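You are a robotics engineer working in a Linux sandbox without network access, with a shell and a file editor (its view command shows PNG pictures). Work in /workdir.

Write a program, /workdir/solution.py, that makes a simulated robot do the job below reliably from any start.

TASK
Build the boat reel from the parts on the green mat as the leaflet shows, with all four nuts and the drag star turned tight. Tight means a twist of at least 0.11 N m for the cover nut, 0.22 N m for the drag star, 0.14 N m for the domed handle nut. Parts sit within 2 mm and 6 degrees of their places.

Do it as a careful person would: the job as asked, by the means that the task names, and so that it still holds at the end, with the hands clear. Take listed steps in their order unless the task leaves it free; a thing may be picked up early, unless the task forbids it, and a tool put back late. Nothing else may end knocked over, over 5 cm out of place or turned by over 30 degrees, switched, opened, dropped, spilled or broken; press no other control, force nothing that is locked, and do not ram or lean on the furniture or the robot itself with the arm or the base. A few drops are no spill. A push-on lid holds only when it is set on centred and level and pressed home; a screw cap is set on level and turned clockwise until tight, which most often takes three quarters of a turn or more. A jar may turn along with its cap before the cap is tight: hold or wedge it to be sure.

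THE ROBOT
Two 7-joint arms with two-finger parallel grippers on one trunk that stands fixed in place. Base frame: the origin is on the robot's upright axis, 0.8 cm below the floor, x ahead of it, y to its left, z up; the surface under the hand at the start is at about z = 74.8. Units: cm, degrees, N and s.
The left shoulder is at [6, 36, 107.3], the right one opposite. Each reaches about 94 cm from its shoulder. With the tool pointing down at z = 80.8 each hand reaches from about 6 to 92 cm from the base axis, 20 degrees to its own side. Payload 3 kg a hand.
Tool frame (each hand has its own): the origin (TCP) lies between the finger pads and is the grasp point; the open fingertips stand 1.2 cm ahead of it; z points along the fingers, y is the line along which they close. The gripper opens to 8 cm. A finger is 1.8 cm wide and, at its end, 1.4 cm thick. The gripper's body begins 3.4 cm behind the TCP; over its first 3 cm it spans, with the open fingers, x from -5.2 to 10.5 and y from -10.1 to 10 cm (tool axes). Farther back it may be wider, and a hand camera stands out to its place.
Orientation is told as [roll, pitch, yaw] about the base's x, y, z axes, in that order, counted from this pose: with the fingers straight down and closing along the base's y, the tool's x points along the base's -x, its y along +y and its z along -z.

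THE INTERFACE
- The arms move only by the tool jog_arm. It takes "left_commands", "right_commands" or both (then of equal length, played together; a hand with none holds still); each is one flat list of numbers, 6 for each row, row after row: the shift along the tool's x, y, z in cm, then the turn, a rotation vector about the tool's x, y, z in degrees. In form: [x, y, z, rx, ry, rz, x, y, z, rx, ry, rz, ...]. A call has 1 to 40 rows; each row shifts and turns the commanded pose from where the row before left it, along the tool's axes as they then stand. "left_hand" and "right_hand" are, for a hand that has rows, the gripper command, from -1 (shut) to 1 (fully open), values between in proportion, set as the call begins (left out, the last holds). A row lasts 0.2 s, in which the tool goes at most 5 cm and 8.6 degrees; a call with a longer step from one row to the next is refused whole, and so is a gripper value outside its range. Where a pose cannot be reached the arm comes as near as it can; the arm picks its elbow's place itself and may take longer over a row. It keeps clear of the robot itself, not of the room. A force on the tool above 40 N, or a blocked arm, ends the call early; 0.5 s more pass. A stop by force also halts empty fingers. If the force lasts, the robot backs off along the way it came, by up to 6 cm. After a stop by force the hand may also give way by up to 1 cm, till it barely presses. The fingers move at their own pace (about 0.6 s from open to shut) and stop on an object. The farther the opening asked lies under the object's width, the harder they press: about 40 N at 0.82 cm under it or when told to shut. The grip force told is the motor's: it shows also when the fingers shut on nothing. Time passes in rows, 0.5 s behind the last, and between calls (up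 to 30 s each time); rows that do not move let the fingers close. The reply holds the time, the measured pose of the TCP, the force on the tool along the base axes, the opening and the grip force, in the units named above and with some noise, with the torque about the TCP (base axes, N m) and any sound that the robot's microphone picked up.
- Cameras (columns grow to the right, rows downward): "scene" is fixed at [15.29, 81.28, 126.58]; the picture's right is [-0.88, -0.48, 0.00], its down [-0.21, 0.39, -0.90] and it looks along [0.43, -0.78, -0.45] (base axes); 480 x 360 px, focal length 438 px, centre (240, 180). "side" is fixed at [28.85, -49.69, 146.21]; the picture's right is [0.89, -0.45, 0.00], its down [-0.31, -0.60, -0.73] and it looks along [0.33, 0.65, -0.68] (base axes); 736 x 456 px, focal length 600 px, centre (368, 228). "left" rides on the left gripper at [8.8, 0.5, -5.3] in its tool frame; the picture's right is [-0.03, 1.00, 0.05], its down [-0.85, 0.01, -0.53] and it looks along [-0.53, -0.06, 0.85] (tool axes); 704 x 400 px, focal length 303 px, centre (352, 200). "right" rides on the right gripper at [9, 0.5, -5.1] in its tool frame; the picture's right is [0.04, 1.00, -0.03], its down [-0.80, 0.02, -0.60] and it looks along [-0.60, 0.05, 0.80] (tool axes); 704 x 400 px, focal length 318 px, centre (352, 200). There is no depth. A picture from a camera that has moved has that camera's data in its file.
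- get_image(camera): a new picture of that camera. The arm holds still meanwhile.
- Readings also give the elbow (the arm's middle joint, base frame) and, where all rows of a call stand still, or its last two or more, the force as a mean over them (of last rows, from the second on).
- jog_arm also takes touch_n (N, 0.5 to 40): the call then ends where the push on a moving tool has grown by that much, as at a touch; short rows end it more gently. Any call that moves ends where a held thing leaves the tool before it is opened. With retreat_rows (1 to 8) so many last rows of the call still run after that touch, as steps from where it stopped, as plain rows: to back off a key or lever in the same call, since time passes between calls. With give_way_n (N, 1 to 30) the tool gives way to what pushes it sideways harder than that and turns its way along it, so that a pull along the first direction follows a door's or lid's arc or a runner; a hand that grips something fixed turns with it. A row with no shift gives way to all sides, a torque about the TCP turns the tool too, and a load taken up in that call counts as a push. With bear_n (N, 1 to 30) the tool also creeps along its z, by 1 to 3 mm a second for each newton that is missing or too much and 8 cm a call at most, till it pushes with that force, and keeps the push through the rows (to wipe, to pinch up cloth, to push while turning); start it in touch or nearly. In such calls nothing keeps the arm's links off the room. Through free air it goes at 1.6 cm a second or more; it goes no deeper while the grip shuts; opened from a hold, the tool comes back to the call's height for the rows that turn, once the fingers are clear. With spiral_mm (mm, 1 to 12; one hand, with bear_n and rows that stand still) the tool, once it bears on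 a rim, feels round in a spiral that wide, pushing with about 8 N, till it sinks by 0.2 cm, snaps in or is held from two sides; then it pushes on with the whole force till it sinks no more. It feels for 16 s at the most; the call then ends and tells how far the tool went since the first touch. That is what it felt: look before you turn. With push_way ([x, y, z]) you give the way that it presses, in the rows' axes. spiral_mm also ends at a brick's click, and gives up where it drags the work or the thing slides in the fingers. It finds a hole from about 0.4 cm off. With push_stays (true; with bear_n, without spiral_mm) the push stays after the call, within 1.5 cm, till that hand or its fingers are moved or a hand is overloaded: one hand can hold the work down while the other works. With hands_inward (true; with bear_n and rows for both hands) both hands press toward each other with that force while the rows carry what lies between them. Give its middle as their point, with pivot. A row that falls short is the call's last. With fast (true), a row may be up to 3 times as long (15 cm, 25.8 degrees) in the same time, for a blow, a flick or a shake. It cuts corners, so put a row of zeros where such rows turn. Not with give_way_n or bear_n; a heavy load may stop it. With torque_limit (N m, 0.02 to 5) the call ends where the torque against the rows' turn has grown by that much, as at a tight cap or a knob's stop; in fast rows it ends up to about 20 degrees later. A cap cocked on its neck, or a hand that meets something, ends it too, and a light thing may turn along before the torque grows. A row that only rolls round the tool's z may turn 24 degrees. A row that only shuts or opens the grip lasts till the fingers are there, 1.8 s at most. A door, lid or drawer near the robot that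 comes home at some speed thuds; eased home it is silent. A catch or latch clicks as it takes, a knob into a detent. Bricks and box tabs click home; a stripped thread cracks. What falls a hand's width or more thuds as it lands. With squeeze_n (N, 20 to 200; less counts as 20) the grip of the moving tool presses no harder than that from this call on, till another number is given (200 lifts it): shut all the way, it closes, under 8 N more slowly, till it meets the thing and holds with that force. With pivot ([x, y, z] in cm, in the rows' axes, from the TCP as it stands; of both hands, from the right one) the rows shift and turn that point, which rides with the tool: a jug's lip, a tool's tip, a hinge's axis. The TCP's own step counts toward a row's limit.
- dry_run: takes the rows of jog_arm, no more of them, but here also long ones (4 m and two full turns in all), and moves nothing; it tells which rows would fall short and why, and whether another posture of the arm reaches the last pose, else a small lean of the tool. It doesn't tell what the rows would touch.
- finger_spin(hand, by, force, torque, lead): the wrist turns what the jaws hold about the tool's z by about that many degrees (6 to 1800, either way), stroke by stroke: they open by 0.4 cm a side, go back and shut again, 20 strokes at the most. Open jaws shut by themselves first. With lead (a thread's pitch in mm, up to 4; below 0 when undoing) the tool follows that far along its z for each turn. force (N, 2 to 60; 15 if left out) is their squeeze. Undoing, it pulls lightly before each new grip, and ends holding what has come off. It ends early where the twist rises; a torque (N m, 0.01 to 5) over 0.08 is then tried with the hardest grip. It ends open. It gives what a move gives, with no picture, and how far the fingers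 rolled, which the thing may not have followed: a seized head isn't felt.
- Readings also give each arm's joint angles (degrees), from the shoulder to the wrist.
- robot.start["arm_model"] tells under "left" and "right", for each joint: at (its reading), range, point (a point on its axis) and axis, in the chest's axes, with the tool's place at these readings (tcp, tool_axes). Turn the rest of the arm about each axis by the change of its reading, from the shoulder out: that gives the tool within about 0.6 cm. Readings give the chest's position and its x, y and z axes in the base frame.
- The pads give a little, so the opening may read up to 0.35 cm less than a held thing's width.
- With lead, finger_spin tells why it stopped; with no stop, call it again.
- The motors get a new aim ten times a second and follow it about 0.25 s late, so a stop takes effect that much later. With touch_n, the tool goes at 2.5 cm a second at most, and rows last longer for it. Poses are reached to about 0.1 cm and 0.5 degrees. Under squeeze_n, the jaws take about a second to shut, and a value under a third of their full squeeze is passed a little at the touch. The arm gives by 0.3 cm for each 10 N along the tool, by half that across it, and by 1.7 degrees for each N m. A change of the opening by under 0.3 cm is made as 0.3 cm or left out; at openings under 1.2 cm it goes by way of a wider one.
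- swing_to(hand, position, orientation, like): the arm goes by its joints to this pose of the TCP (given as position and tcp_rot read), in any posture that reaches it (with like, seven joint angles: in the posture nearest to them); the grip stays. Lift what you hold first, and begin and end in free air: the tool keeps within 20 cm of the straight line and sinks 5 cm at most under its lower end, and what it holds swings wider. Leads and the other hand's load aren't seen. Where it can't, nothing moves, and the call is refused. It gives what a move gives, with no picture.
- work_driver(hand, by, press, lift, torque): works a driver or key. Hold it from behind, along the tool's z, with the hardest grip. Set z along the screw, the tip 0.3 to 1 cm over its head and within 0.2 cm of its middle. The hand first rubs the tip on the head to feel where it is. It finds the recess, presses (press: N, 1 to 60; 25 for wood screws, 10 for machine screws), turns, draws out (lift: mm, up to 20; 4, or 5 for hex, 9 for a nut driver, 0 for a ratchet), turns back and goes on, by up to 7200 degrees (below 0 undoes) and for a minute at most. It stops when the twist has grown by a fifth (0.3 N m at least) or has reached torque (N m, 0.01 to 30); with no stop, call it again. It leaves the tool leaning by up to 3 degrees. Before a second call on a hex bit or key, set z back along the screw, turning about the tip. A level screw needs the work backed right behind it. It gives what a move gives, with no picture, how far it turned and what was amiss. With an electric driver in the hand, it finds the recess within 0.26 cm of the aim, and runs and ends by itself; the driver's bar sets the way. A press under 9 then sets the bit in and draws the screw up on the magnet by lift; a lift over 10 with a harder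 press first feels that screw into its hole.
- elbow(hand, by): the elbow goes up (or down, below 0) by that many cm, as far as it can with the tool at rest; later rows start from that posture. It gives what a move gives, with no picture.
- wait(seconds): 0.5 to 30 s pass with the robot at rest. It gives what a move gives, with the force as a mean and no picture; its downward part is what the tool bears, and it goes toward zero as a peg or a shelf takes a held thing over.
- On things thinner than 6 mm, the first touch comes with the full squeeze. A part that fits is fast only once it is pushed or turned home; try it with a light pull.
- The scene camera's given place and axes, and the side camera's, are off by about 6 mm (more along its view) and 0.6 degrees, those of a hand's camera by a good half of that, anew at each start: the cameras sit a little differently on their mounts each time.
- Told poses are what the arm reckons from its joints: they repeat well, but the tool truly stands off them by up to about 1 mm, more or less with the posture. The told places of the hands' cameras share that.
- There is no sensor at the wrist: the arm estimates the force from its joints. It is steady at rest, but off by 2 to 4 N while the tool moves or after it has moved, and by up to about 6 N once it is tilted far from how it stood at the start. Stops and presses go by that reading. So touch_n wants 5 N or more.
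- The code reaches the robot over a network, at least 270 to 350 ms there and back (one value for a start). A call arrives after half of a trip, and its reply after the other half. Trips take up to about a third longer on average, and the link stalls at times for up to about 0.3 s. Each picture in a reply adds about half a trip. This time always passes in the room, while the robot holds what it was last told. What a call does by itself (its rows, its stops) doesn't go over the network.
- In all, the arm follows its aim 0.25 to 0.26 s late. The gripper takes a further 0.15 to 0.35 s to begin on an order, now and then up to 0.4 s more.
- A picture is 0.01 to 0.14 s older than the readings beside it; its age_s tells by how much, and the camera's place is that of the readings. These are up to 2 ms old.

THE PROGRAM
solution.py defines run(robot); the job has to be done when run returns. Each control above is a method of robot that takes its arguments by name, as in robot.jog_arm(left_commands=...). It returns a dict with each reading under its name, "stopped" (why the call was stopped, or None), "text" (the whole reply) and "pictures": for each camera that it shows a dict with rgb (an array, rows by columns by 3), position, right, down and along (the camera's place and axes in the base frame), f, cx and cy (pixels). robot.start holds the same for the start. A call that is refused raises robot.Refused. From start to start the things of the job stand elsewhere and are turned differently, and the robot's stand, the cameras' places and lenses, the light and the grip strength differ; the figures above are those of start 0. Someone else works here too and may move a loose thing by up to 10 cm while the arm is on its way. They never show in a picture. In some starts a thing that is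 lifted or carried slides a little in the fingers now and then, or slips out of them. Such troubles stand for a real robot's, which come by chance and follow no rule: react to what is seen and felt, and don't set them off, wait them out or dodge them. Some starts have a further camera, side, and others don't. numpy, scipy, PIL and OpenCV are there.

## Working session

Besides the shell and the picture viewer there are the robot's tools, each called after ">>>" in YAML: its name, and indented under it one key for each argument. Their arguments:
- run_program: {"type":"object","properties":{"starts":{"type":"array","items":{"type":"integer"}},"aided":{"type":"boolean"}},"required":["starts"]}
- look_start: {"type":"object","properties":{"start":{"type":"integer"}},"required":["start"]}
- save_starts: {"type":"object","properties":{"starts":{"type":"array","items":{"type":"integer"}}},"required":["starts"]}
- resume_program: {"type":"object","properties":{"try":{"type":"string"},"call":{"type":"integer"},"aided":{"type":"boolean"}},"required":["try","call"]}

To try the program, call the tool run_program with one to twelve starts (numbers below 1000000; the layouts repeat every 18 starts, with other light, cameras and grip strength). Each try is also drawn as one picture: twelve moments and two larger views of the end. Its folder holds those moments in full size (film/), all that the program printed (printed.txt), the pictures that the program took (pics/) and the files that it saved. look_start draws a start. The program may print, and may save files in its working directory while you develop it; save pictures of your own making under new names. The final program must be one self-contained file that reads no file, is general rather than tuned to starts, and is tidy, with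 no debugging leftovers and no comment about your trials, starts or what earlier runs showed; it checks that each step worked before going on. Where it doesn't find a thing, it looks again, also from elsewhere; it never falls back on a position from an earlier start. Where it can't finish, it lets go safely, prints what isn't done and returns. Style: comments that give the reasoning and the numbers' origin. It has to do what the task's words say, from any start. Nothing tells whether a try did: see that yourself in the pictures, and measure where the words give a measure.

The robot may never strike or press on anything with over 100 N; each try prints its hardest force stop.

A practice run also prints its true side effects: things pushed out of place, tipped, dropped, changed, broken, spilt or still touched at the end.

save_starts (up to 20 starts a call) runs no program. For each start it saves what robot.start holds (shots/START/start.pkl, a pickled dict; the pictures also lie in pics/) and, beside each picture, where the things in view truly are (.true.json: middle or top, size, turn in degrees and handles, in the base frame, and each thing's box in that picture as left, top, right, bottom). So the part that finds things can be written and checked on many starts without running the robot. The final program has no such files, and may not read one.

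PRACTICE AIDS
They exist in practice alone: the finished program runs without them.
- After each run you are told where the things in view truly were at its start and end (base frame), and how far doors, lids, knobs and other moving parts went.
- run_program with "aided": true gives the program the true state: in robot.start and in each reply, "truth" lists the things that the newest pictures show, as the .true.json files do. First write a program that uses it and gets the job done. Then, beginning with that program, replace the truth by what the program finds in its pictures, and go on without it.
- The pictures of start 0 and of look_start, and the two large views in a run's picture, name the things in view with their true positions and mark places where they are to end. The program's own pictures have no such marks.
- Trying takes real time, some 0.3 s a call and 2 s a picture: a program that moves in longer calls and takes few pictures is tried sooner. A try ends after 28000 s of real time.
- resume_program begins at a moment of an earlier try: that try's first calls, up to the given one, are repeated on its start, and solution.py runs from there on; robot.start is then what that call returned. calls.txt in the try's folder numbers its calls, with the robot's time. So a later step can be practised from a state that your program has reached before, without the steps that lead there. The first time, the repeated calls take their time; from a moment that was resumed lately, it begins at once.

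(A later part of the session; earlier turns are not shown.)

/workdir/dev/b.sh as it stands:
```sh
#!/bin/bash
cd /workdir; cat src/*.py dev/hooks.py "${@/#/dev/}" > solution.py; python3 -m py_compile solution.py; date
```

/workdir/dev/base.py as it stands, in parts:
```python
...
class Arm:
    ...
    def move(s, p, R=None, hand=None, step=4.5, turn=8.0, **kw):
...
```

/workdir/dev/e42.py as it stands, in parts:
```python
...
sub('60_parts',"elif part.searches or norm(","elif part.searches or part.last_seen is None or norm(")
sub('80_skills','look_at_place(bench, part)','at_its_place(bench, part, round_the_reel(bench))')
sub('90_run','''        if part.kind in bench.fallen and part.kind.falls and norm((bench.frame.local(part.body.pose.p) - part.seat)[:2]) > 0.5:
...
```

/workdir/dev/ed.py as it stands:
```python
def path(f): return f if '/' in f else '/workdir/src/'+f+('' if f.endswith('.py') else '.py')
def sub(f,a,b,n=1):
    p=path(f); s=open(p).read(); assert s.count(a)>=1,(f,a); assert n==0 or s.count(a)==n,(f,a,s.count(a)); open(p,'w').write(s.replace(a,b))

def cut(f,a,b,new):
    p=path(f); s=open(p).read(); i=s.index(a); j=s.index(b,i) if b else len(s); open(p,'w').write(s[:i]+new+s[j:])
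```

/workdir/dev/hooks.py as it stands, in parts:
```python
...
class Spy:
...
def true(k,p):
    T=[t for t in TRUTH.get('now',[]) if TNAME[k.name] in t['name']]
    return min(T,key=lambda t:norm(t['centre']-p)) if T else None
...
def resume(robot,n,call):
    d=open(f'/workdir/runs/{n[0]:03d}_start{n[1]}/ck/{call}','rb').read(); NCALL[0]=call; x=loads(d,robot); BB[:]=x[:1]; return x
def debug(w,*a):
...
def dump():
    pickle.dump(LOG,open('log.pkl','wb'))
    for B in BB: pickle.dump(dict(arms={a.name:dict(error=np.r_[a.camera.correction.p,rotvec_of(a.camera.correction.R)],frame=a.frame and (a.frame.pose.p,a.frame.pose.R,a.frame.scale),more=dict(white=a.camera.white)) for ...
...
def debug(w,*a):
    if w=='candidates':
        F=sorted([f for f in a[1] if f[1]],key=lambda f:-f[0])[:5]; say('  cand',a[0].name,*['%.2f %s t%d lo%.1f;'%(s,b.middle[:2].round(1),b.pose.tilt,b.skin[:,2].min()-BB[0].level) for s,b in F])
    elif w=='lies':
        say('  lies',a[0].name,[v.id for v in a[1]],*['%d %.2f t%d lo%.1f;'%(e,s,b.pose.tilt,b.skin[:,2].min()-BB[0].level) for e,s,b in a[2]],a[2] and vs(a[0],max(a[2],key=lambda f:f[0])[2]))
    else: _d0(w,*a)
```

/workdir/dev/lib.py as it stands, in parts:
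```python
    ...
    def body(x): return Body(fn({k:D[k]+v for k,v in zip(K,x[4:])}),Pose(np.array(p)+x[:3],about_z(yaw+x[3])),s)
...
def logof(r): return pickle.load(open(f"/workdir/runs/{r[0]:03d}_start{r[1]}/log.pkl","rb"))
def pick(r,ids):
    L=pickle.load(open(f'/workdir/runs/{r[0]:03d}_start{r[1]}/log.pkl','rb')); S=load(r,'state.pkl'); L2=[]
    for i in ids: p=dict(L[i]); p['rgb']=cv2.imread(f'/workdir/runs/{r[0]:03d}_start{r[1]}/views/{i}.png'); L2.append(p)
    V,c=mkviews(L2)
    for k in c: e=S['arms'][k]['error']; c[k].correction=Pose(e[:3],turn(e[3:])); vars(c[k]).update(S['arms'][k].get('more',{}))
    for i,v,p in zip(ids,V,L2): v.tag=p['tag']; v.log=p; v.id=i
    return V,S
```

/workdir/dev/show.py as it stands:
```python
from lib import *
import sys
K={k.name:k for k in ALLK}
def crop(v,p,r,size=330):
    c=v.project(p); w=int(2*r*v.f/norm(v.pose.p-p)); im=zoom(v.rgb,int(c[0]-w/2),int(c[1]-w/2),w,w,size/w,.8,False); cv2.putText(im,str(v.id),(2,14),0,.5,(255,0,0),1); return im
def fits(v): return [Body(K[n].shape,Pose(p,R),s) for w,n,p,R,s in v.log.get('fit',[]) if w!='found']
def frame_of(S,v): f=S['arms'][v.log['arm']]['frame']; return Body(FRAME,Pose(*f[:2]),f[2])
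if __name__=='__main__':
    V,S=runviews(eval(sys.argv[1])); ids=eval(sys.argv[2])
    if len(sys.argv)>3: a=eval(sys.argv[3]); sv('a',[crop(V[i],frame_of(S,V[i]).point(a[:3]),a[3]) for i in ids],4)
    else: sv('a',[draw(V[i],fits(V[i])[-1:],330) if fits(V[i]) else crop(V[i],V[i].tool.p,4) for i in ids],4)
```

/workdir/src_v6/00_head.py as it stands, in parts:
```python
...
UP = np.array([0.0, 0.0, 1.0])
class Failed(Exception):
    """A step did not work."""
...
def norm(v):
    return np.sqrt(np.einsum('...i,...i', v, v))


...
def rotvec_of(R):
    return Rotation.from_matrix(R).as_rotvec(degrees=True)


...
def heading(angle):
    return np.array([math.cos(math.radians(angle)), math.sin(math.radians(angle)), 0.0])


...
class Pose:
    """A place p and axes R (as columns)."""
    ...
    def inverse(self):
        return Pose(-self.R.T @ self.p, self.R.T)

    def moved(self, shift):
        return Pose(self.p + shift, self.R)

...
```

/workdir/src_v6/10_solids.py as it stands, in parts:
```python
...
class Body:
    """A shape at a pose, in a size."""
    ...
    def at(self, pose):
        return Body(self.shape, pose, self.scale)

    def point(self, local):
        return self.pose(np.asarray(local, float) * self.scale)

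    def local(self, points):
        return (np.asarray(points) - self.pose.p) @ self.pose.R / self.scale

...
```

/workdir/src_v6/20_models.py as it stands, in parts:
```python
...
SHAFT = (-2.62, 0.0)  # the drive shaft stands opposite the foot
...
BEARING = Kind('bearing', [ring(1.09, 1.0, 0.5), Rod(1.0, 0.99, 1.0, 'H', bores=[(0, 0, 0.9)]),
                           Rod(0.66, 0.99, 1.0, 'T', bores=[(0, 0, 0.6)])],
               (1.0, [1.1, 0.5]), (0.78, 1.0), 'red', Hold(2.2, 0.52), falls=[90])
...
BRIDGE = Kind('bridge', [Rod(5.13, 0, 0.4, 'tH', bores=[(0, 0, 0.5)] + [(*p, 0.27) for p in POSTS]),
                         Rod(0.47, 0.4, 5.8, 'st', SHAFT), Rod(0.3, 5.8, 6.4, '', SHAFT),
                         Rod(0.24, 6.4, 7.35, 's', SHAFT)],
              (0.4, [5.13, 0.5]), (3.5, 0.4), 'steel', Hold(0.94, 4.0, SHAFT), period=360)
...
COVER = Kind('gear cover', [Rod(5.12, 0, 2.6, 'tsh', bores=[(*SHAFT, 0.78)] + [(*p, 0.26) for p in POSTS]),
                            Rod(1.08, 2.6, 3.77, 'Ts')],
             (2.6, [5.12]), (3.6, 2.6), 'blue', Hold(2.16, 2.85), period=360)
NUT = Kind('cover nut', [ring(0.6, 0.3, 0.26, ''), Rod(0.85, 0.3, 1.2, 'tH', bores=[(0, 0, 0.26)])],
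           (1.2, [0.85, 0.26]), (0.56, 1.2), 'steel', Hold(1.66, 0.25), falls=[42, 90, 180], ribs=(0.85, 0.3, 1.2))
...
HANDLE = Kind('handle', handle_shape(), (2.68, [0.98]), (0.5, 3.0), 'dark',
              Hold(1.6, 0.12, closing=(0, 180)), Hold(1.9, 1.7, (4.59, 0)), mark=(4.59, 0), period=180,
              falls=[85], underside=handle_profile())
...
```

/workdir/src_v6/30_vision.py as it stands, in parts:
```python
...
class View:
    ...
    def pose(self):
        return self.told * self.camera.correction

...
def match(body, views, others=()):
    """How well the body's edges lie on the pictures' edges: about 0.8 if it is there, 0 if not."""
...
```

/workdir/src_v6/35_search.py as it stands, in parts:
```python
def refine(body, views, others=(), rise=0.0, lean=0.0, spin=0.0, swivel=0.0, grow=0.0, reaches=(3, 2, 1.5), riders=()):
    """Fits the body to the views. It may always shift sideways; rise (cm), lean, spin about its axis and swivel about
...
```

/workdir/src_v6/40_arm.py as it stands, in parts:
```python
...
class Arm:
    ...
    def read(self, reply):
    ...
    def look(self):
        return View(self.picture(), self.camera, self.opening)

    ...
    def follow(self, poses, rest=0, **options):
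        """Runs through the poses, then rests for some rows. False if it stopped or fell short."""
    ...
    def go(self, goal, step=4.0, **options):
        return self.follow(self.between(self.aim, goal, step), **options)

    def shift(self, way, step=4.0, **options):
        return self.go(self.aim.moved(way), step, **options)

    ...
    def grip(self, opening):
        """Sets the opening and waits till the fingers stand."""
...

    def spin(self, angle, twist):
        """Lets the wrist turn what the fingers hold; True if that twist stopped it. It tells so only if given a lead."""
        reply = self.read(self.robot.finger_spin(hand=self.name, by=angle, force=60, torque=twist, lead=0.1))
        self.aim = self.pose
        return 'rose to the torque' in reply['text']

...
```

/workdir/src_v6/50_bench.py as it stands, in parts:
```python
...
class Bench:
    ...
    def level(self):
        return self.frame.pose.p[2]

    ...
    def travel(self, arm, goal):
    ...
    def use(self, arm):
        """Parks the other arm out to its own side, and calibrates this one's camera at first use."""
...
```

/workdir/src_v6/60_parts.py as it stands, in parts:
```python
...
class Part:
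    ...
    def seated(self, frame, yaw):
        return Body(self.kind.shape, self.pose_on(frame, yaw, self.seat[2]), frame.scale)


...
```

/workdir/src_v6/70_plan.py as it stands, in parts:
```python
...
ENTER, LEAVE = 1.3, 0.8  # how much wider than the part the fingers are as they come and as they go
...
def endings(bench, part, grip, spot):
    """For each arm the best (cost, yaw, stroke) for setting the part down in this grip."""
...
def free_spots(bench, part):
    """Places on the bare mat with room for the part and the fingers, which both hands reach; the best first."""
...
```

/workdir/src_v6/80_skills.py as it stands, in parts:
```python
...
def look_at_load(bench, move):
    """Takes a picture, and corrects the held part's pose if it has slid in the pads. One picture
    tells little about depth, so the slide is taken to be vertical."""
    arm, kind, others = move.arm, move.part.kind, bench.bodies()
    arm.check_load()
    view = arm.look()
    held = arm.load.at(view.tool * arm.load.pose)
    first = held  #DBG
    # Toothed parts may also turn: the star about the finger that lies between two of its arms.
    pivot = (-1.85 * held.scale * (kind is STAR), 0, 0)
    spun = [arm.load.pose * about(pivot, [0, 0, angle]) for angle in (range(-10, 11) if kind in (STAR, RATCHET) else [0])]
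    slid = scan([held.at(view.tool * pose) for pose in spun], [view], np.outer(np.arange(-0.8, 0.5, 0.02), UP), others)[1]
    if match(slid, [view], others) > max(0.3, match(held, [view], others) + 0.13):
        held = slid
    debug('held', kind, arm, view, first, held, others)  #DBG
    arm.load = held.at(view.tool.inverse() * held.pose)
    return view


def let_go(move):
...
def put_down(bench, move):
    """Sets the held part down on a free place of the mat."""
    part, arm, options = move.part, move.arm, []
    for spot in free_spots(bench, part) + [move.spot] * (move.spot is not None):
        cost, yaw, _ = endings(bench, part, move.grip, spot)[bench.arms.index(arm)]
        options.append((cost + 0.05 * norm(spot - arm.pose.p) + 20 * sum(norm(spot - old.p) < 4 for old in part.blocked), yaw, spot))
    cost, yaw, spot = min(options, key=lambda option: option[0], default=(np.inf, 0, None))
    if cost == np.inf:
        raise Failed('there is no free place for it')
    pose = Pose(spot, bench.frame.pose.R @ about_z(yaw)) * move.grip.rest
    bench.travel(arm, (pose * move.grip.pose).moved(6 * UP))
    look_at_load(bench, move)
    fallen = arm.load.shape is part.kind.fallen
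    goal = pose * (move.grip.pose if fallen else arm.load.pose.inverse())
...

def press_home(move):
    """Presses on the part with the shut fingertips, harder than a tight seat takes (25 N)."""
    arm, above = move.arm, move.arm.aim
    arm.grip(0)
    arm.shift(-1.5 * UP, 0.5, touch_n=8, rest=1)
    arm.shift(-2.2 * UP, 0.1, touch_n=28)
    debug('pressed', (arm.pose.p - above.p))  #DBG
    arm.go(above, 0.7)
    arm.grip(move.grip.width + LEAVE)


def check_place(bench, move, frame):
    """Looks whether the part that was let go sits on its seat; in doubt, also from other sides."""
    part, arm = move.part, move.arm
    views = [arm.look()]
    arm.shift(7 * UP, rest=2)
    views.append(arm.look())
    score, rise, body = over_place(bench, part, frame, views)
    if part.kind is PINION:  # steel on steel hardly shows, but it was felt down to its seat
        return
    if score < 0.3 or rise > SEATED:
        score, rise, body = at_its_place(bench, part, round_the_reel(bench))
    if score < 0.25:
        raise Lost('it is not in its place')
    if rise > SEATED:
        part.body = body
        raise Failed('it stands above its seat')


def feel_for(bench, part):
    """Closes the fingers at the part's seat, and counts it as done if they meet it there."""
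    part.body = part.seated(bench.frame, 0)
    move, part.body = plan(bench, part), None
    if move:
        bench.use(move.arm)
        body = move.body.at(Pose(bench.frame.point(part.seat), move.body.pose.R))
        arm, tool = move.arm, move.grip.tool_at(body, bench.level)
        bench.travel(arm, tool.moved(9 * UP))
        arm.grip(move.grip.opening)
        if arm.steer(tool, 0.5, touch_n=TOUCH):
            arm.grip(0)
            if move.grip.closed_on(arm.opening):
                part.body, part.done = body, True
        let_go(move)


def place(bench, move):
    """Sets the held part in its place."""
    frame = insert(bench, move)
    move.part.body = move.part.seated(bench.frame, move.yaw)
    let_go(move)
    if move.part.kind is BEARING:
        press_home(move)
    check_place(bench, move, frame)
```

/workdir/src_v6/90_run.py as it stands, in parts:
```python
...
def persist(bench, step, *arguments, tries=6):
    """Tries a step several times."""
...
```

```bash
cd /workdir/runs; for d in 031* 042* 049*; do [ -s $d/dbg.txt ] || continue; echo ${d/_start//} $(grep "felt bearing" $d/dbg.txt | tr -d '[]' | awk '{print $6}') $(grep "^pressed" $d/dbg.txt) $(grep -m1 "'bear_n': 20" $d/dbg.txt | sed 's/.*first touch: //;s/| stopped in row . (.* hand)//;s/; the comm.*//') ; done | cut -c1-200; cd ../dev; cat > t.py <<'E'
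from show import *
for r in (49,167),(49,185),(42,149),(42,150):
  L=logof(r)
  ids=[i for i,p in enumerate(L) if p['tag'] in('check_place bearing','look_at_load spool')][:3]
  try: V,S=pick(r,ids)
  except Exception as e: print(r,e); continue
  for v in V:
    f=frame_of(S,v); f=refine(f,[v],spin=1)
    b=Body(BEARING.shape,Pose(f.point([0,0,2.35]),f.pose.R),f.scale)
    b=refine(b,[v],[f],lean=6)
    print(r,v.id,'%.2f'%match(b,[v],[f]),f.local(b.pose.p).round(2),f.local(b.point(UP)).round(2),(b.pose.R[:2,2]*57.3).round(1))
  for p in L:
    for w,n,pp,R,s in p.get('fit',[]):
        if w=='placed' and n=='spool': print('  spool',(R[:2,2]*57.3).round(1),f.local(pp).round(2))
E
python3 t.py
```

```text
031/100 2.65 2.25 pressed [ 0.05 0.05 -1.92] [-0.04, -0.02, -0.39] : it sank and bears again, or is held from two sides
031/101 2.63 2.28 pressed [ 0.21 -0.05 -1.99] [0.03, 0.02, -0.33]
031/102 2.6 2.28 pressed [ 0.03 0.03 -2.04] [0.03, -0.05, -0.28] : it sank and bears again, or is held from two sides
031/103 2.59 2.17 pressed [ 0.05 0.03 -1.92] [0.05, 0.03, -0.4] : it sank and bears again, or is held from two sides
031/104 2.77 2.19 pressed [ 0.05 0.01 -2.05] [-0.06, -0.11, -0.52] : it sank and bears again, or is held from two sides
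031/105 2.6 2.24 pressed [ 0.05 0.03 -2.03] [-0.02, 0.02, -0.34] : it sank and bears again, or is held from two sides
031/106 2.62 2.32 pressed [ 0.05 -0.04 -2.07] [0.02, 0.06, -0.27] : it sank and bears again, or is held from two sides
031/107 2.62 2.18 pressed [ 0.03 -0.02 -1.93] [0.03, 0.1, -0.44] : it sank and bears again, or is held from two sides
031/108 2.58 2.41 pressed [ 0.03 0.04 -2.04] [-0.02, -0.01, -0.14] : it sank and bears again, or is held from two sides
031/109 2.55 2.16 pressed [ 0.16 -0.03 -1.93] [0.01, 0.01, -0.36]
031/110 2.58 2.19 pressed [ 0.09 0.08 -1.91] [-0.08, -0.01, -0.36] : it sank and bears again, or is held from two sides
031/111 2.52 2.43 pressed [ 0.04 0.02 -2.17] [-0.02, -0.02, -0.11] : it sank and bears again, or is held from two sides
042/136 2.6 2.26 pressed [ 0.01 -0.04 -1.92] [-0.01, 0.04, -0.32] : it sank and bears again, or is held from two sides
042/137 2.63 2.26 pressed [ 0.08 -0.03 -1.94] [0.03, -0.03, -0.33] : it sank and bears again, or is held from two sides
042/138 2.69 2.41 pressed [ 0.04 -0.01 -2.09] [-0.04, 0.0, -0.22] : it sank and bears again, or is held from two sides
042/139 2.62 2.28 pressed [ 0.08 0.01 -1.92] [-0.06, 0.04, -0.36] : it sank and bears again, or is held from two sides
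042/140 2.65 2.25 pressed [ 0.04 -0.05 -1.93] [0.05, 0.04, -0.37] : it sank and bears again, or is held from two sides
042/141 2.62 2.22 pressed [ 0.06 -0.02 -1.96] [-0.03, -0.03, -0.39] : it sank and bears again, or is held from two sides
042/142 2.61 2.27 pressed [ 0.08 0.07 -2.01] [0.08, 0.1, -0.31] : it sank and bears again, or is held from two sides
042/148 2.59 2.35 pressed [-0.01 -0.03 -2.06] [0.04, -0.02, -0.24] : it sank and bears again, or is held from two sides
042/149 2.65 2.39 pressed [-0.03 0. -2. ] [-0.04, 0.0, -0.28] : it sank and bears again, or is held from two sides
042/150 2.57 2.24 pressed [-0.33 -0.08 -1.92] [-0.07, 0.02, -0.33]
042/152 2.64 2.32 pressed [ 0.03 0.01 -2.05] [-0.02, -0.01, -0.3] : it sank and bears again, or is held from two sides
042/153 3.1 2.2 pressed [ 0.02 -0.01 -2.09] [-0.07, 0.01, -0.36] : it sank and bears again, or is held from two sides
049/167 2.74 2.21 pressed [ 0.15 -0.04 -1.78] [-0.03, 0.04, -0.43] : it sank and bears again, or is held from two sides
049/185 2.65 2.35 pressed [ 0.05 0.02 -2.02] [-0.01, 0.01, -0.3] : it sank and bears again, or is held from two sides
(49, 167) 60 0.83 [0.16 0.3  2.35] [0.09 0.15 3.34] [-3.7 -9. ]
(49, 167) 61 0.83 [0.14 0.17 2.35] [0.03 0.04 3.33] [-5.6 -8.2]
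(49, 167) 66 0.82 [-0.09  0.16  2.35] [-0.07  0.01  3.34] [ 1.5 -8.5]
  spool [ 0.3 -3.9] [-0.12  0.06  2.78]
  spool [ 0.3 -3.9] [-0.12  0.06  2.78]
(49, 185) 56 0.85 [0.02 0.03 2.35] [0.01 0.03 3.35] [-0.5 -0. ]
(49, 185) 57 0.85 [0.06 0.03 2.35] [0.02 0.03 3.35] [-2.4 -0.1]
(49, 185) 62 0.83 [-0.01  0.04  2.35] [0.01 0.02 3.35] [ 1.1 -1. ]
  spool [ 0.1 -0.1] [0.03 0.03 2.58]
  spool [ 0.1 -0.1] [0.03 0.03 2.58]
(42, 149) 36 0.88 [0.01 0.02 2.35] [0.   0.02 3.35] [-0.6  0.1]
(42, 149) 37 0.84 [0.03 0.01 2.35] [0.01 0.02 3.35] [-1.5  0.3]
(42, 149) 42 0.85 [0.01 0.09 2.35] [0.01 0.04 3.35] [-0.1 -3.2]
  spool [-0.7  0.2] [0.08 0.02 2.59]
  spool [-0.7  0.2] [0.08 0.02 2.59]
(42, 150) 44 0.88 [-0.01 -0.    2.35] [-0.02 -0.    3.35] [-0.5  0.1]
(42, 150) 45 0.87 [ 0.02 -0.    2.35] [-0.01  0.    3.35] [-2.1  0.5]
(42, 150) 50 0.88 [-0.05  0.02  2.35] [-0.03  0.01  3.35] [ 1.4 -1.1]
  spool [-0.3  0.4] [ 0.05 -0.06  2.6 ]
  spool [-0.3  0.4] [ 0.05 -0.06  2.6 ]
```

```bash
cd /workdir/dev; cat > x_rub.py <<'E'
def run(robot):
    VERBOSE[0]=True
    robot=Spy(robot); B=resume(robot,(49,167),170)[0]; arm=B.active; part=B.parts[0]
    def tr(s):
        v=arm.look(); t=true(BEARING,part.body.pose.p); print(s,t and (t['centre'],t['tilt'],t['foot_top_z'])); return v
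    tr('start')
    arm.shift(-7*UP); above=arm.aim; arm.grip(0)
    arm.shift(-1.5*UP,0.5,touch_n=8,rest=1)
    start=arm.aim
    poses=[start]*3+[start.moved(0.25*heading(a)) for a in range(0,361,30)]+[start]
    arm.follow(poses,bear_n=8); arm.aim=arm.pose
    arm.shift(-2.2*UP,0.1,touch_n=28)
    arm.go(above,0.7); arm.grip(2.9); tr('low'); arm.shift(7*UP,rest=2); tr('end')
    dump()
E
./b.sh x_rub.py
```

```text
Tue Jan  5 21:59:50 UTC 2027
```

>>> resume_program:
  try: "049_start167"
  call: 170
  aided: true

```text
start 167: the program ran to its end; ended at 449 s after 11 calls; force stops 0; side effects: none; picture: runs/050_start167/film.png
truly, at the start (base frame, cm): red sealed bearing middle [38.5, 11.7, 75.3], turned 36.0 degrees; boat reel spool middle [70.2, -6.1, 78.5], turned -88.0 degrees; gear bridge middle [37.1, 31.5, 78.4], turned -46.0 degrees; pinion gear middle [44.3, -19.3, 75.5], turned -47.0 degrees; dark ratchet wheel middle [71.9, -14.8, 76.9], turned -109.0 degrees; brass drive gear middle [37.9, -9.0, 75.3], turned 18.0 degrees; carbon drag disc middle [64.2, -15.0, 76.8], turned 101.0 degrees; pressure plate middle [48.3, -15.0, 75.2], turned 110.0 degrees; gear cover middle [55.2, 27.7, 76.6], turned -52.0 degrees; white spacer sleeve middle [46.7, 30.0, 75.6], turned -92.0 degrees; twin grip handle middle [51.0, 1.3, 76.2], turned -50.0 degrees; cover nut middle [35.8, 3.9, 75.4], turned 105.0 degrees; cover nut middle [76.0, -21.0, 75.4], turned 50.0 degrees; cover nut middle [65.8, 16.1, 75.4], turned 92.0 degrees; drag star middle [39.9, 2.7, 75.3], turned -161.0 degrees; domed handle nut middle [46.2, -6.0, 75.5], turned -40.0 degrees
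truly, at the end (base frame, cm): 
start None
  [172]  r  [57.39, 10.95, 81.22] [0.4, 0.0, 61.1] F [0.1, -0.5, 1.7] T [0.14, 0.02, -0.1] w 2.9 0.0 
  [173]  r {'right_hand': -1.0} [57.39, 10.92, 81.24] [0.4, 0.0, 61.1] F [0.4, -0.2, 1.5] T [0.13, 0.03, -0.09] w 0.0 19.3 
  [174]  r {'touch_n': 8} [57.37, 10.91, 79.75] [0.4, 0.0, 61.1] F [-0.6, -1.5, 1.5] T [0.3, -0.14, 0.03] w 0.0 19.1 
  [175]  r {'bear_n': 8} [57.42, 10.96, 79.52] [0.4, -0.3, 61.1] F [-0.3, -0.8, 5.3] T [0.22, -0.05, -0.07] w 0.0 18.9 
  [176]  r {'touch_n': 28} [57.45, 10.95, 79.29] [0.5, -0.5, 61.1] F [0.0, -0.1, 1.7] T [-0.02, 0.05, -0.07] w 0.0 19.8 stopped in row 16 (right hand): TOUCH
  [177]  r  [57.34, 10.77, 81.27] [0.1, -0.2, 61.1] F [0.4, -1.3, -1.0] T [0.13, -0.09, -0.16] w 0.0 19.3 
  [178]  r {'right_hand': -0.28} [57.34, 10.78, 81.26] [0.1, -0.2, 61.6] F [0.5, -1.3, -1.0] T [0.14, -0.1, -0.17] w 2.9 0.1 
low None
  [180]  r  [57.35, 10.75, 88.25] [0.0, -0.2, 61.6] F [0.7, -0.2, -0.3] T [0.06, 0.08, -0.18] w 2.9 0.0 
end None
```

```bash
cd /workdir/dev; cat > t.py <<'E'
from show import *
V,S=pick((50,167),[0,1,2])
for v in V:
    f=frame_of(S,v); f=refine(f,[v],spin=1)
    b=Body(BEARING.shape,Pose(f.point([0,0,2.35]),f.pose.R),f.scale)
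    b=refine(b,[v],[f],lean=6)
    print(v.id,'%.2f'%match(b,[v],[f]),f.local(b.pose.p).round(2),f.local(b.point(UP)).round(2),(b.pose.R[:2,2]*57.3).round(1))
E
python3 t.py; cd ../runs; for k in bridge "ratchet wheel" pinion "drive gear" "drag disc" "pressure plate" "gear cover" "cover nut" "spacer sleeve" "drag star" "handle" "handle nut"; do echo "$k:" $(cat 031*/dbg.txt 042*/dbg.txt 049*/dbg.txt | grep -E "placed [0-9]+ $k [0-9-]" | sed "s/.*$k//" | awk '{print $5"/"$3}' | sort -rn | head -8); done
```

```text
0 0.83 [0.15 0.19 2.35] [0.04 0.04 3.33] [-5.3 -8.9]
1 0.80 [0.08 0.08 2.35] [0.07 0.07 3.35] [-1.  -0.8]
2 0.81 [0.05 0.03 2.35] [0.03 0.02 3.35] [-1.  -0.6]
bridge: 0.7/-0.00 0.5/0.11 0.5/0.05 0.5/0.00 0.5/-0.00 0.4/0.05 0.4/0.05 0.4/0.00
ratchet wheel: 9.4/-0.15 9.3/-0.21 8.6/-0.15 8.5/-0.16 8.3/-0.05 8.1/-0.21 7.2/-0.20 6.3/0.05
pinion: 4.6/0.05 4.2/0.10 3.3/0.05 3.1/0.16 2.8/0.05 2.3/0.15 2.3/0.05 2.2/0.05
drive gear: 7.8/-0.21 7.2/-0.20 4.1/0.16 3.9/0.00 3.9/0.00 3.9/-0.05 3.8/-0.11 3.4/-0.10
drag disc: 2.4/-0.05 2.3/-0.05 1.9/-0.05 1.9/-0.05 1.9/-0.05 1.9/-0.05 1.8/-0.11 1.5/-0.11
pressure plate: 6.8/-0.00 3.6/-0.16 3.1/-0.05 2.7/0.00 2.5/-0.10 2.4/0.05 2.3/0.05 2.3/-0.11
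gear cover: 0.7/0.21 0.7/0.05 0.6/0.15 0.6/0.05 0.5/0.20 0.5/0.16 0.5/0.10 0.5/0.05
cover nut: 2.2/-0.05 2.1/-0.05 2.0/0.05 1.9/-0.05 1.9/-0.05 1.8/-0.15 1.8/-0.15 1.8/-0.05
spacer sleeve: 5.5/-0.10 3.3/-0.05 2.9/-0.10 2.8/0.00 2.8/-0.05 2.7/0.05 2.6/-0.05 2.2/0.05
drag star: 1.3/-0.15 1.3/-0.05 1.2/-0.05 1.1/-0.00 1.0/-0.05 1.0/-0.05 0.8/-0.10 0.8/-0.05
handle: 4.0/0.35 3.5/0.20 3.1/0.05 2.7/0.20 2.7/0.05 2.6/0.10 2.5/0.20 2.5/0.20
handle nut: 4.1/0.67 3.5/-0.11 3.1/0.15 3.0/0.05 2.7/0.05 2.5/-0.10 2.5/-0.00 2.3/-0.21
```

```bash
cd /workdir/dev; cat > t.py <<'E'
from show import *
V,S=pick((49,167),[75,76,77])
load_=fits(V[0])[-1]; load_=load_.at(V[0].tool.inverse()*load_.pose)
for v in V:
    f=frame_of(S,v); held=load_.at(v.tool*load_.pose); slid=fits(v)[-1]
    for b in held,slid:
      for reaches in (8,5,3,2),(16,12,8,5,3,2):
        c=refine(b,[v],[f],rise=.5,lean=5,spin=5,reaches=reaches)
        print(v.id,reaches,'%.2f -> %.2f'%(match(b,[v],[f]),match(c,[v],[f])),(rotvec_of(c.pose.R@held.pose.R.T)@v.tool.R).round(1),(v.tool.inverse()(c.point([*SHAFT,5.2]))-v.tool.inverse()(held.point([*SHAFT,5.2]))).round(2))
E
python3 t.py; cd ../runs; cat 0[2-4]*/dbg.txt | grep -E "^  (SLID|held) [0-9]+ (bridge|gear cover|spool|handle) [0-9-]" | awk '$1=="SLID" || $NF<0.5' | cut -c1-110 | head -50
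```

```text
75 (8, 5, 3, 2) 0.80 -> 0.81 [-0.   0.  -0.1] [ 0.01  0.01 -0.  ]
75 (16, 12, 8, 5, 3, 2) 0.80 -> 0.81 [-0.   0.1 -0.1] [ 0.01  0.01 -0.  ]
75 (8, 5, 3, 2) 0.80 -> 0.81 [-0.   0.  -0.1] [ 0.01  0.01 -0.  ]
75 (16, 12, 8, 5, 3, 2) 0.80 -> 0.81 [-0.   0.1 -0.1] [ 0.01  0.01 -0.  ]
76 (8, 5, 3, 2) 0.13 -> 0.79 [ 0.2 -6.3 -2.4] [ 0.13  0.01 -0.05]
76 (16, 12, 8, 5, 3, 2) 0.13 -> 0.79 [ 0.2 -6.3 -2.4] [ 0.13  0.01 -0.05]
76 (8, 5, 3, 2) 0.45 -> 0.79 [ 0.2 -6.3 -2.4] [ 0.13  0.01 -0.05]
76 (16, 12, 8, 5, 3, 2) 0.45 -> 0.79 [ 0.2 -6.3 -2.4] [ 0.13  0.01 -0.05]
77 (8, 5, 3, 2) 0.15 -> 0.81 [ 0.2 -6.3 -2.4] [ 0.13  0.01 -0.05]
77 (16, 12, 8, 5, 3, 2) 0.15 -> 0.81 [ 0.2 -6.3 -2.4] [ 0.13  0.01 -0.05]
77 (8, 5, 3, 2) 0.45 -> 0.81 [ 0.2 -6.3 -2.4] [ 0.13  0.01 -0.05]
77 (16, 12, 8, 5, 3, 2) 0.45 -> 0.81 [ 0.2 -6.3 -2.4] [ 0.13  0.01 -0.05]
  SLID 32 spool 0.52 0.83 [ 0.   -0.    0.32] [0. 0. 0.] old err [-0.06  0.09 -0.26] t0 new err [-0.06  0.09  
  SLID 42 spool 0.37 0.81 [-0.13  0.    0.65] [0. 0. 0.] old err [ 0.11 -0.01 -0.71] t0 new err [-0.02 -0.01 -
  SLID 110 gear cover 0.12 0.77 [0.   0.   0.48] [0. 0. 0.] old  new 
  held 146 handle 0.42 
  held 147 handle 0.35 
  SLID 47 spool 0.37 0.75 [ 0.   -0.    0.48] [0. 0. 0.] old err [ 0.16  0.02 -0.41] t0 new err [0.16 0.01 0.0
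  SLID 129 spool 0.55 0.69 [-0.   -0.   -0.16] [0. 0. 0.] old err [-0.06 -0.05 -1.28] t179 new err [-0.06 -0.0
  SLID 52 spool 0.39 0.77 [-0.09  0.    0.43] [0. 0. 0.] old err [ 0.08 -0.04 -0.43] t0 new err [-0.01 -0.04 -
  SLID 181 gear cover 0.31 0.79 [-0.05  0.    0.21] [0. 0. 0.] old err [-0.06 -0.01 -0.2 ] t1 new err [-0.11 -
  held 21 handle 0.15 
  SLID 203 gear cover 0.15 0.51 [-0.   -0.    0.38] [0. 0. 0.] old err [ 0.04 -0.04 -0.44] t1 new err [ 0.04 -
  SLID 185 gear cover 0.15 0.80 [0.  0.  0.5] [0. 0. 0.] old err [-0.02 -0.   -0.49] t0 new err [-0.02 -0.    
  SLID 76 bridge 0.09 0.44 [-0.    0.   -0.48] [0. 0. 0.] old  new 
  held 77 bridge 0.44 
  held 171 handle 0.46 
```

```bash
cd /workdir/dev; cat > t.py <<'E'
from ed import *
sub('80_skills',"""        held = slid
""","""        held = slid
    if kind in (BRIDGE, COVER):  # a push at the rim tips these in the pads, and they are wide enough to show it
        tipped = refine(held, [view], others, rise=0.5, lean=5, spin=kind.spin, reaches=(12, 8, 5, 3, 2))
        if match(tipped, [view], others) > max(0.6, match(held, [view], others) + 0.13):
            held = tipped
""")
cut('80_skills',"def press_home(move):","def check_place","")
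sub('80_skills',"""    \"\"\"Looks whether the part that was let go sits on its seat; in doubt, also from other sides.\"\"\"""",
"""    \"\"\"Looks whether the part that was let go sits on its seat; in doubt, also from other sides.
    Returns its body as seen.\"\"\"""")
sub('80_skills',"""was felt down to its seat
        return
""","""was felt down to its seat
        return body
""")
sub('80_skills',"""        raise Failed('it stands above its seat')
""","""        raise Failed('it stands above its seat')
    return body


def press_home(bench, move, frame):
    \"\"\"Rubs the part round under the shut fingertips, in case an edge rests on the rim of its cup, and presses
    harder than a tight seat takes (25 N), till it is seen to sit level.\"\"\"
    arm, above = move.arm, move.arm.aim
    for radius in (0.25, 0.35, 0.45):
        arm.grip(0)
        arm.shift(-1.5 * UP, 0.5, touch_n=8, rest=1)
        arm.rub(8, radius)
        arm.shift(-2.2 * UP, 0.1, touch_n=28)
        debug('pressed', (arm.pose.p - above.p))  #DBG
        arm.go(above, 0.7)
        arm.grip(move.grip.width + LEAVE)
        if check_place(bench, move, frame).pose.tilt < 4:  # with an edge on the rim it leans by 8 degrees
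            return
        bench.use(arm)
        bench.travel(arm, above.moved(9 * UP))
        arm.go(above, 1.0, touch_n=8)
    arm.shift(9 * UP, 1.0)
    raise Failed('it sits askew')
""")
sub('80_skills',"""    if move.part.kind is BEARING:
        press_home(move)
    check_place(bench, move, frame)
""","""    (press_home if move.part.kind is BEARING else check_place)(bench, move, frame)
""")
sub('40_arm',"""    def spin(self, angle, twist):""","""    def rub(self, force, radius):
        \"\"\"Goes once round a small level circle while bearing down with that force.\"\"\"
        middle = self.aim
        self.follow([middle] * 3 + [middle.moved(radius * heading(way)) for way in range(0, 361, 30)] + [middle], bear_n=force)
        self.aim = self.pose

    def spin(self, angle, twist):""")
sub('80_skills',"""    for spot in free_spots(bench, part) + [move.spot] * (move.spot is not None):
        cost, yaw, _ = endings(bench, part, move.grip, spot)[bench.arms.index(arm)]
""","""    spots = free_spots(bench, part) + [move.spot] * (move.spot is not None)
    for spot in spots or [np.array([*move.body.middle[:2], bench.level])]:
        cost, yaw, _ = endings(bench, part, move.grip, spot)[bench.arms.index(arm)]
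""")
sub('80_skills','"""Sets the held part down on a free place of the mat."""','"""Sets the held part down on a free place of the mat, or else where it was taken from."""')
E
python3 t.py; cat > x_look.py <<'E'
def run(robot):
    print(robot.start['time_s'])
E
./b.sh x_look.py
```

```text
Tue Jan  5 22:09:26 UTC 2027
```

```bash
cd /workdir/dev; cat > t.py <<'E'
from ed import *
cut('80_skills',"    for radius in (0.25, 0.35, 0.45):","def feel_for","""    for radius, lean in ((0.25, 4), (0.35, 5), (0.45, 6)):  # with an edge on the rim it leans by 8 degrees
        if norm(arm.aim.p - above.p) > 1:
            bench.use(arm)
            bench.travel(arm, above.moved(7 * UP))
            arm.go(above, 1.0, touch_n=8)
        arm.grip(0)
        arm.shift(-1.5 * UP, 0.5, touch_n=8, rest=1)
        arm.rub(8, radius)
        arm.shift(-2.2 * UP, 0.1, touch_n=28)
        debug('pressed', (arm.pose.p - above.p))  #DBG
        arm.go(above, 0.7)
        arm.grip(move.grip.width + LEAVE)
        if check_place(bench, move, frame).pose.tilt < lean:
            return
    raise Failed('it sits askew')


""")
E
python3 t.py; cat > x_look.py <<'E'
def run(robot):
    robot=Spy(robot); print(robot.start['time_s'],robot.start['text'][:900])
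    dump()
E
./b.sh x_look.py; ls ../runs/048_start167 ../runs/048_start167/views | head
```

```text
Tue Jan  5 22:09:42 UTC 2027
../runs/048_start167:
views

../runs/048_start167/views:
```

>>> resume_program:
  try: "048_start167"
  call: 9999

```text
refused: call: 1 to 535 in that try
```

```bash
cd /workdir/dev; cat > x_look.py <<'E'
def rebuilt(robot):
    B=resume(robot,(49,167),191)[0]; NCALL[0]=535
    for a in B.arms: a.read(robot.start); a.aim=a.pose
    for p in B.parts[:10]: p.done=True; p.body=p.seated(B.frame,0)
    B.fallen={NUT,HANDLE,BRIDGE}; B.move=None
    return B
def run(robot):
    robot=Spy(robot); B=rebuilt(robot)
    try:
        persist(B,take_stock,tries=2)
        for p in B.parts[10:]: print(p.kind.name,p.body and (p.body.middle,round(p.body.pose.tilt)))
        for part in B.parts[10:12]: persist(B,mount,part,tries=3); print('done',part.kind.name,NCALL[0])
    except Failed as e: print('GAVE UP',e)
    finally: dump()
E
./b.sh x_look.py
```

```text
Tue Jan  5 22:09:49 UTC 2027
```

>>> resume_program:
  try: "048_start167"
  call: 535
  aided: true

```text
start 167: the program ran to its end; ended at 1927 s after 81 calls; force stops 0; side effects: boat bridge is still touched; picture: runs/051_start167/film.png
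truly, at the start (base frame, cm): red sealed bearing middle [38.5, 11.7, 75.3], turned 36.0 degrees; boat reel spool middle [70.2, -6.1, 78.5], turned -88.0 degrees; gear bridge middle [37.1, 31.5, 78.4], turned -46.0 degrees; pinion gear middle [44.3, -19.3, 75.5], turned -47.0 degrees; dark ratchet wheel middle [71.9, -14.8, 76.9], turned -109.0 degrees; brass drive gear middle [37.9, -9.0, 75.3], turned 18.0 degrees; carbon drag disc middle [64.2, -15.0, 76.8], turned 101.0 degrees; pressure plate middle [48.3, -15.0, 75.2], turned 110.0 degrees; gear cover middle [55.2, 27.7, 76.6], turned -52.0 degrees; white spacer sleeve middle [46.7, 30.0, 75.6], turned -92.0 degrees; twin grip handle middle [51.0, 1.3, 76.2], turned -50.0 degrees; cover nut middle [35.8, 3.9, 75.4], turned 105.0 degrees; cover nut middle [76.0, -21.0, 75.4], turned 50.0 degrees; cover nut middle [65.8, 16.1, 75.4], turned 92.0 degrees; drag star middle [39.9, 2.7, 75.3], turned -161.0 degrees; domed handle nut middle [46.2, -6.0, 75.5], turned -40.0 degrees
truly, at the end (base frame, cm): red sealed bearing middle [57.5, 10.7, 77.6], turned -32.0 degrees; boat reel spool middle [57.5, 10.7, 80.8], turned 37.0 degrees; gear bridge middle [57.5, 10.7, 85.7], turned -86.0 degrees; pinion gear middle [57.5, 10.7, 83.4], turned 110.0 degrees; dark ratchet wheel middle [55.0, 10.5, 82.8], turned -66.0 degrees; brass drive gear middle [55.0, 10.5, 83.5], turned -125.0 degrees; carbon drag disc middle [55.0, 10.5, 84.1], turned 81.0 degrees; pressure plate middle [55.0, 10.5, 84.6], turned -164.0 degrees; gear cover middle [57.5, 10.7, 84.5], turned -86.0 degrees; white spacer sleeve middle [46.7, 30.0, 75.6], turned -92.0 degrees; twin grip handle middle [54.4, -1.7, 76.2], turned -39.0 degrees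; cover nut middle [61.6, 10.9, 85.7], turned -44.0 degrees; cover nut middle [76.0, -21.0, 75.4], turned 50.0 degrees; cover nut middle [73.7, 17.4, 75.4], turned 111.0 degrees; drag star middle [39.9, 2.7, 75.3], turned -161.0 degrees; domed handle nut middle [46.2, -6.0, 75.5], turned -40.0 degrees
cover nut None
cover nut None
spacer sleeve (array([46.78, 29.98, 75.62]), 0)
drag star (array([40.2 ,  2.77, 75.37]), 0)
handle (array([54.55, -1.79, 76.5 ]), 0)
handle nut (array([46.36, -5.96, 75.89]), 0)
GAVE UP the hand met something on the way down to it
```

```bash
cd /workdir/dev; sync; sed 's/  */ /g;s/, /,/g;s/T \[[^]]*\]//' ../runs/051_start167/dbg.txt | grep -vE "^ \[[0-9]+\] [lr] \[" | cut -c1-260 | tail -60
```

```text
 found 7 spacer sleeve 0.88 [46.78 29.98 74.82] t0 err [ 0.08 -0.02 0.01] t0
 found 7 handle nut 0.78 [46.36 -5.96 75.19] t4 err [0.19 0.01 0.35] t0
 found 7 drag star 0.74 [40.2 2.77 74.89] t1 err [0.07 0.01 0.06] t0
 cand handle 0.71 [54.5 -1.8] t1 lo0.1; 0.71 [54.5 -1.8] t1 lo0.1; 0.69 [54.5 -1.7] t0 lo-0.2; 0.65 [54.5 -1.6] t0 lo-0.3; 0.25 [54.4 -1.6] t92 lo-0.6;
 cand cover nut 0.49 [54.9 -2.1] t89 lo-0.3; 0.48 [54.3 -1.7] t42 lo0.0; 0.48 [54.3 -1.7] t42 lo0.0; 0.48 [53.9 -1.2] t89 lo0.5; 0.47 [73.6 17.3] t180 lo0.5;
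 found 7 handle 0.71 [54.55 -1.79 75.06] t2 err [ 0.11 -0.09 0.14] t0
CHECKPOINT 10 552 1349s cpu 63s 247MB
 placed 8 cover nut -0.17 rise -0.21 lean 0.1 err [-6.09 3.32 -0.2 ] t0
 placed 9 cover nut -0.40 rise -0.21 lean 0.8 err [-5.94 3.4 -0.21] t0
 placed 10 cover nut -0.43 rise 0.93 lean 0.1 err [-6.15 3.32 0.9 ] t0
 cand cover nut 0.86 [61.6 10.9] t0 lo10.4; 0.60 [61.7 10.5] t42 lo10.1; 0.55 [61.6 11.2] t42 lo10.4; 0.53 [61.7 10.9] t180 lo10.7; 0.48 [54.7 10.6] t180 lo9.9;
 found 18 spacer sleeve 0.89 [46.78 29.99 74.83] t0 err [ 0.08 -0.01 0.02] t0
 found 18 handle nut 0.79 [46.19 -5.89 75.56] t6 err [0.05 0.07 0.69] t0
 found 18 drag star 0.74 [40.18 2.79 74.85] t1 err [0.05 0.02 0.03] t0
 cand handle 0.73 [54.5 -1.8] t1 lo0.1; 0.73 [54.5 -1.8] t1 lo0.1; 0.73 [54.5 -1.8] t1 lo0.1; 0.64 [54.5 -1.6] t0 lo-0.2; 0.21 [54.6 -1.7] t89 lo-0.3;
 cand cover nut 0.48 [54.3 -1.7] t42 lo0.1; 0.48 [54.9 -2. ] t89 lo-0.3; 0.47 [73.6 17.3] t180 lo0.5; 0.47 [73.6 17.3] t180 lo0.5; 0.45 [54.9 -1.9] t90 lo-0.6;
 found 18 handle 0.73 [54.54 -1.76 75.02] t1 err [ 0.1 -0.06 0.13] t0
 lies cover nut [19,20,21] 68 0.80 t0 lo-0.3; 38 0.56 t42 lo-0.1; 25 0.42 t89 lo-0.2; 17 0.38 t90 lo-0.3; 70 0.59 t180 lo-0.1; err [-0.02 0.1 0.03] t180
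 [586] l {'left_hand': -0.62} [68.94,22.13,102.15] [0.1,31.9,167.7] F [2.2,1.3,-0.1]  w 1.54 0.1 hardest press of base,trunk or arm so far: 46 N
MOVE cover nut ('left','cost 16.3 tilt -23 rake 0.0 yaw 15 stroke 0')
 [598] l {'left_hand': -0.28} [73.56,17.39,85.31] [0.0,-22.9,0.0] F [3.0,1.6,0.3]  w 2.93 0.0 hardest press of base,trunk or arm so far: 46 N
 sighted 27 cover nut 0.61 [73.85 17.44 75.99] t180 err [0.15 0.04 0.03] t180
 [600] l {'touch_n': 6} [73.94,17.33,79.19] [-0.2,-23.1,0.1] F [0.7,0.6,0.0]  w 2.93 0.1 the left forearm leant on something,up to 8 N | hardest press of base,trunk or arm so far: 46 N
 sighted 28 cover nut 0.33 [73.8 17.44 76.06] t180 err [0.1 0.04 0.11] t180
 [602] l {'touch_n': 6} [74.35,17.17,79.3] [-0.7,-24.0,0.5] F [0.4,1.0,-0.5]  w 2.93 0.1 the left forearm leant on something,up to 46 N | hardest press of base,trunk or arm so far: 46 N | stopped in row 5 (left hand): the arm was blocked (forearm on something 
FAILED the hand met something on the way down to it
 [603] l {'left_hand': -0.27} [74.36,17.17,79.3] [-0.8,-24.0,0.5] F [0.6,1.0,-0.5]  w 2.93 0.1 the left forearm leant on something,up to 12 N | hardest press of base,trunk or arm so far: 46 N
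CHECKPOINT 10 604 1594s cpu 187s 254MB
MOVE cover nut ('left','cost 22.3 tilt -23 rake 0.0 yaw 15 stroke 0')
 [606] l {'left_hand': -0.28} [73.67,17.54,85.29] [0.2,-22.5,0.0] F [1.2,-0.1,0.5]  w 2.93 0.1 hardest press of base,trunk or arm so far: 46 N
 sighted 29 cover nut 0.61 [73.84 17.44 75.99] t180 err [0.14 0.04 0.03] t180
 [608] l {'touch_n': 6} [74.03,17.39,79.44] [-0.3,-23.6,0.3] F [2.2,1.8,0.8]  w 2.93 0.1 the left forearm leant on something,up to 23 N | hardest press of base,trunk or arm so far: 46 N
FAILED the hand met something on the way down to it
 [609] l {'left_hand': -0.27} [74.04,17.39,79.44] [-0.3,-23.6,0.3] F [2.0,1.7,0.9]  w 2.93 0.0 the left forearm leant on something,up to 23 N | hardest press of base,trunk or arm so far: 46 N
CHECKPOINT 10 610 1618s cpu 190s 254MB
MOVE cover nut ('left','cost 28.3 tilt -23 rake 0.0 yaw 15 stroke 0')
 [612] l {'left_hand': -0.28} [73.67,17.48,85.26] [0.2,-22.5,0.1] F [1.4,0.1,-0.9]  w 2.93 0.0 hardest press of base,trunk or arm so far: 46 N
 sighted 30 cover nut 0.60 [73.84 17.44 75.99] t180 err [0.14 0.04 0.03] t180
 [614] l {'touch_n': 6} [74.0,17.43,79.25] [-0.2,-23.3,-0.1] F [1.0,-0.9,0.5]  w 2.93 0.1 the left forearm leant on something,up to 12 N | hardest press of base,trunk or arm so far: 46 N
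 sighted 31 cover nut 0.34 [73.81 17.44 76.03] t180 err [0.11 0.04 0.07] t180
 [616] l {'touch_n': 6} [74.35,17.3,79.39] [-0.8,-24.2,0.3] F [0.4,-1.1,-0.1]  w 2.93 0.2 the left forearm leant on something,up to 45 N | hardest press of base,trunk or arm so far: 46 N | stopped in row 5 (left hand): the arm was blocked (forearm on something
FAILED the hand met something on the way down to it
```

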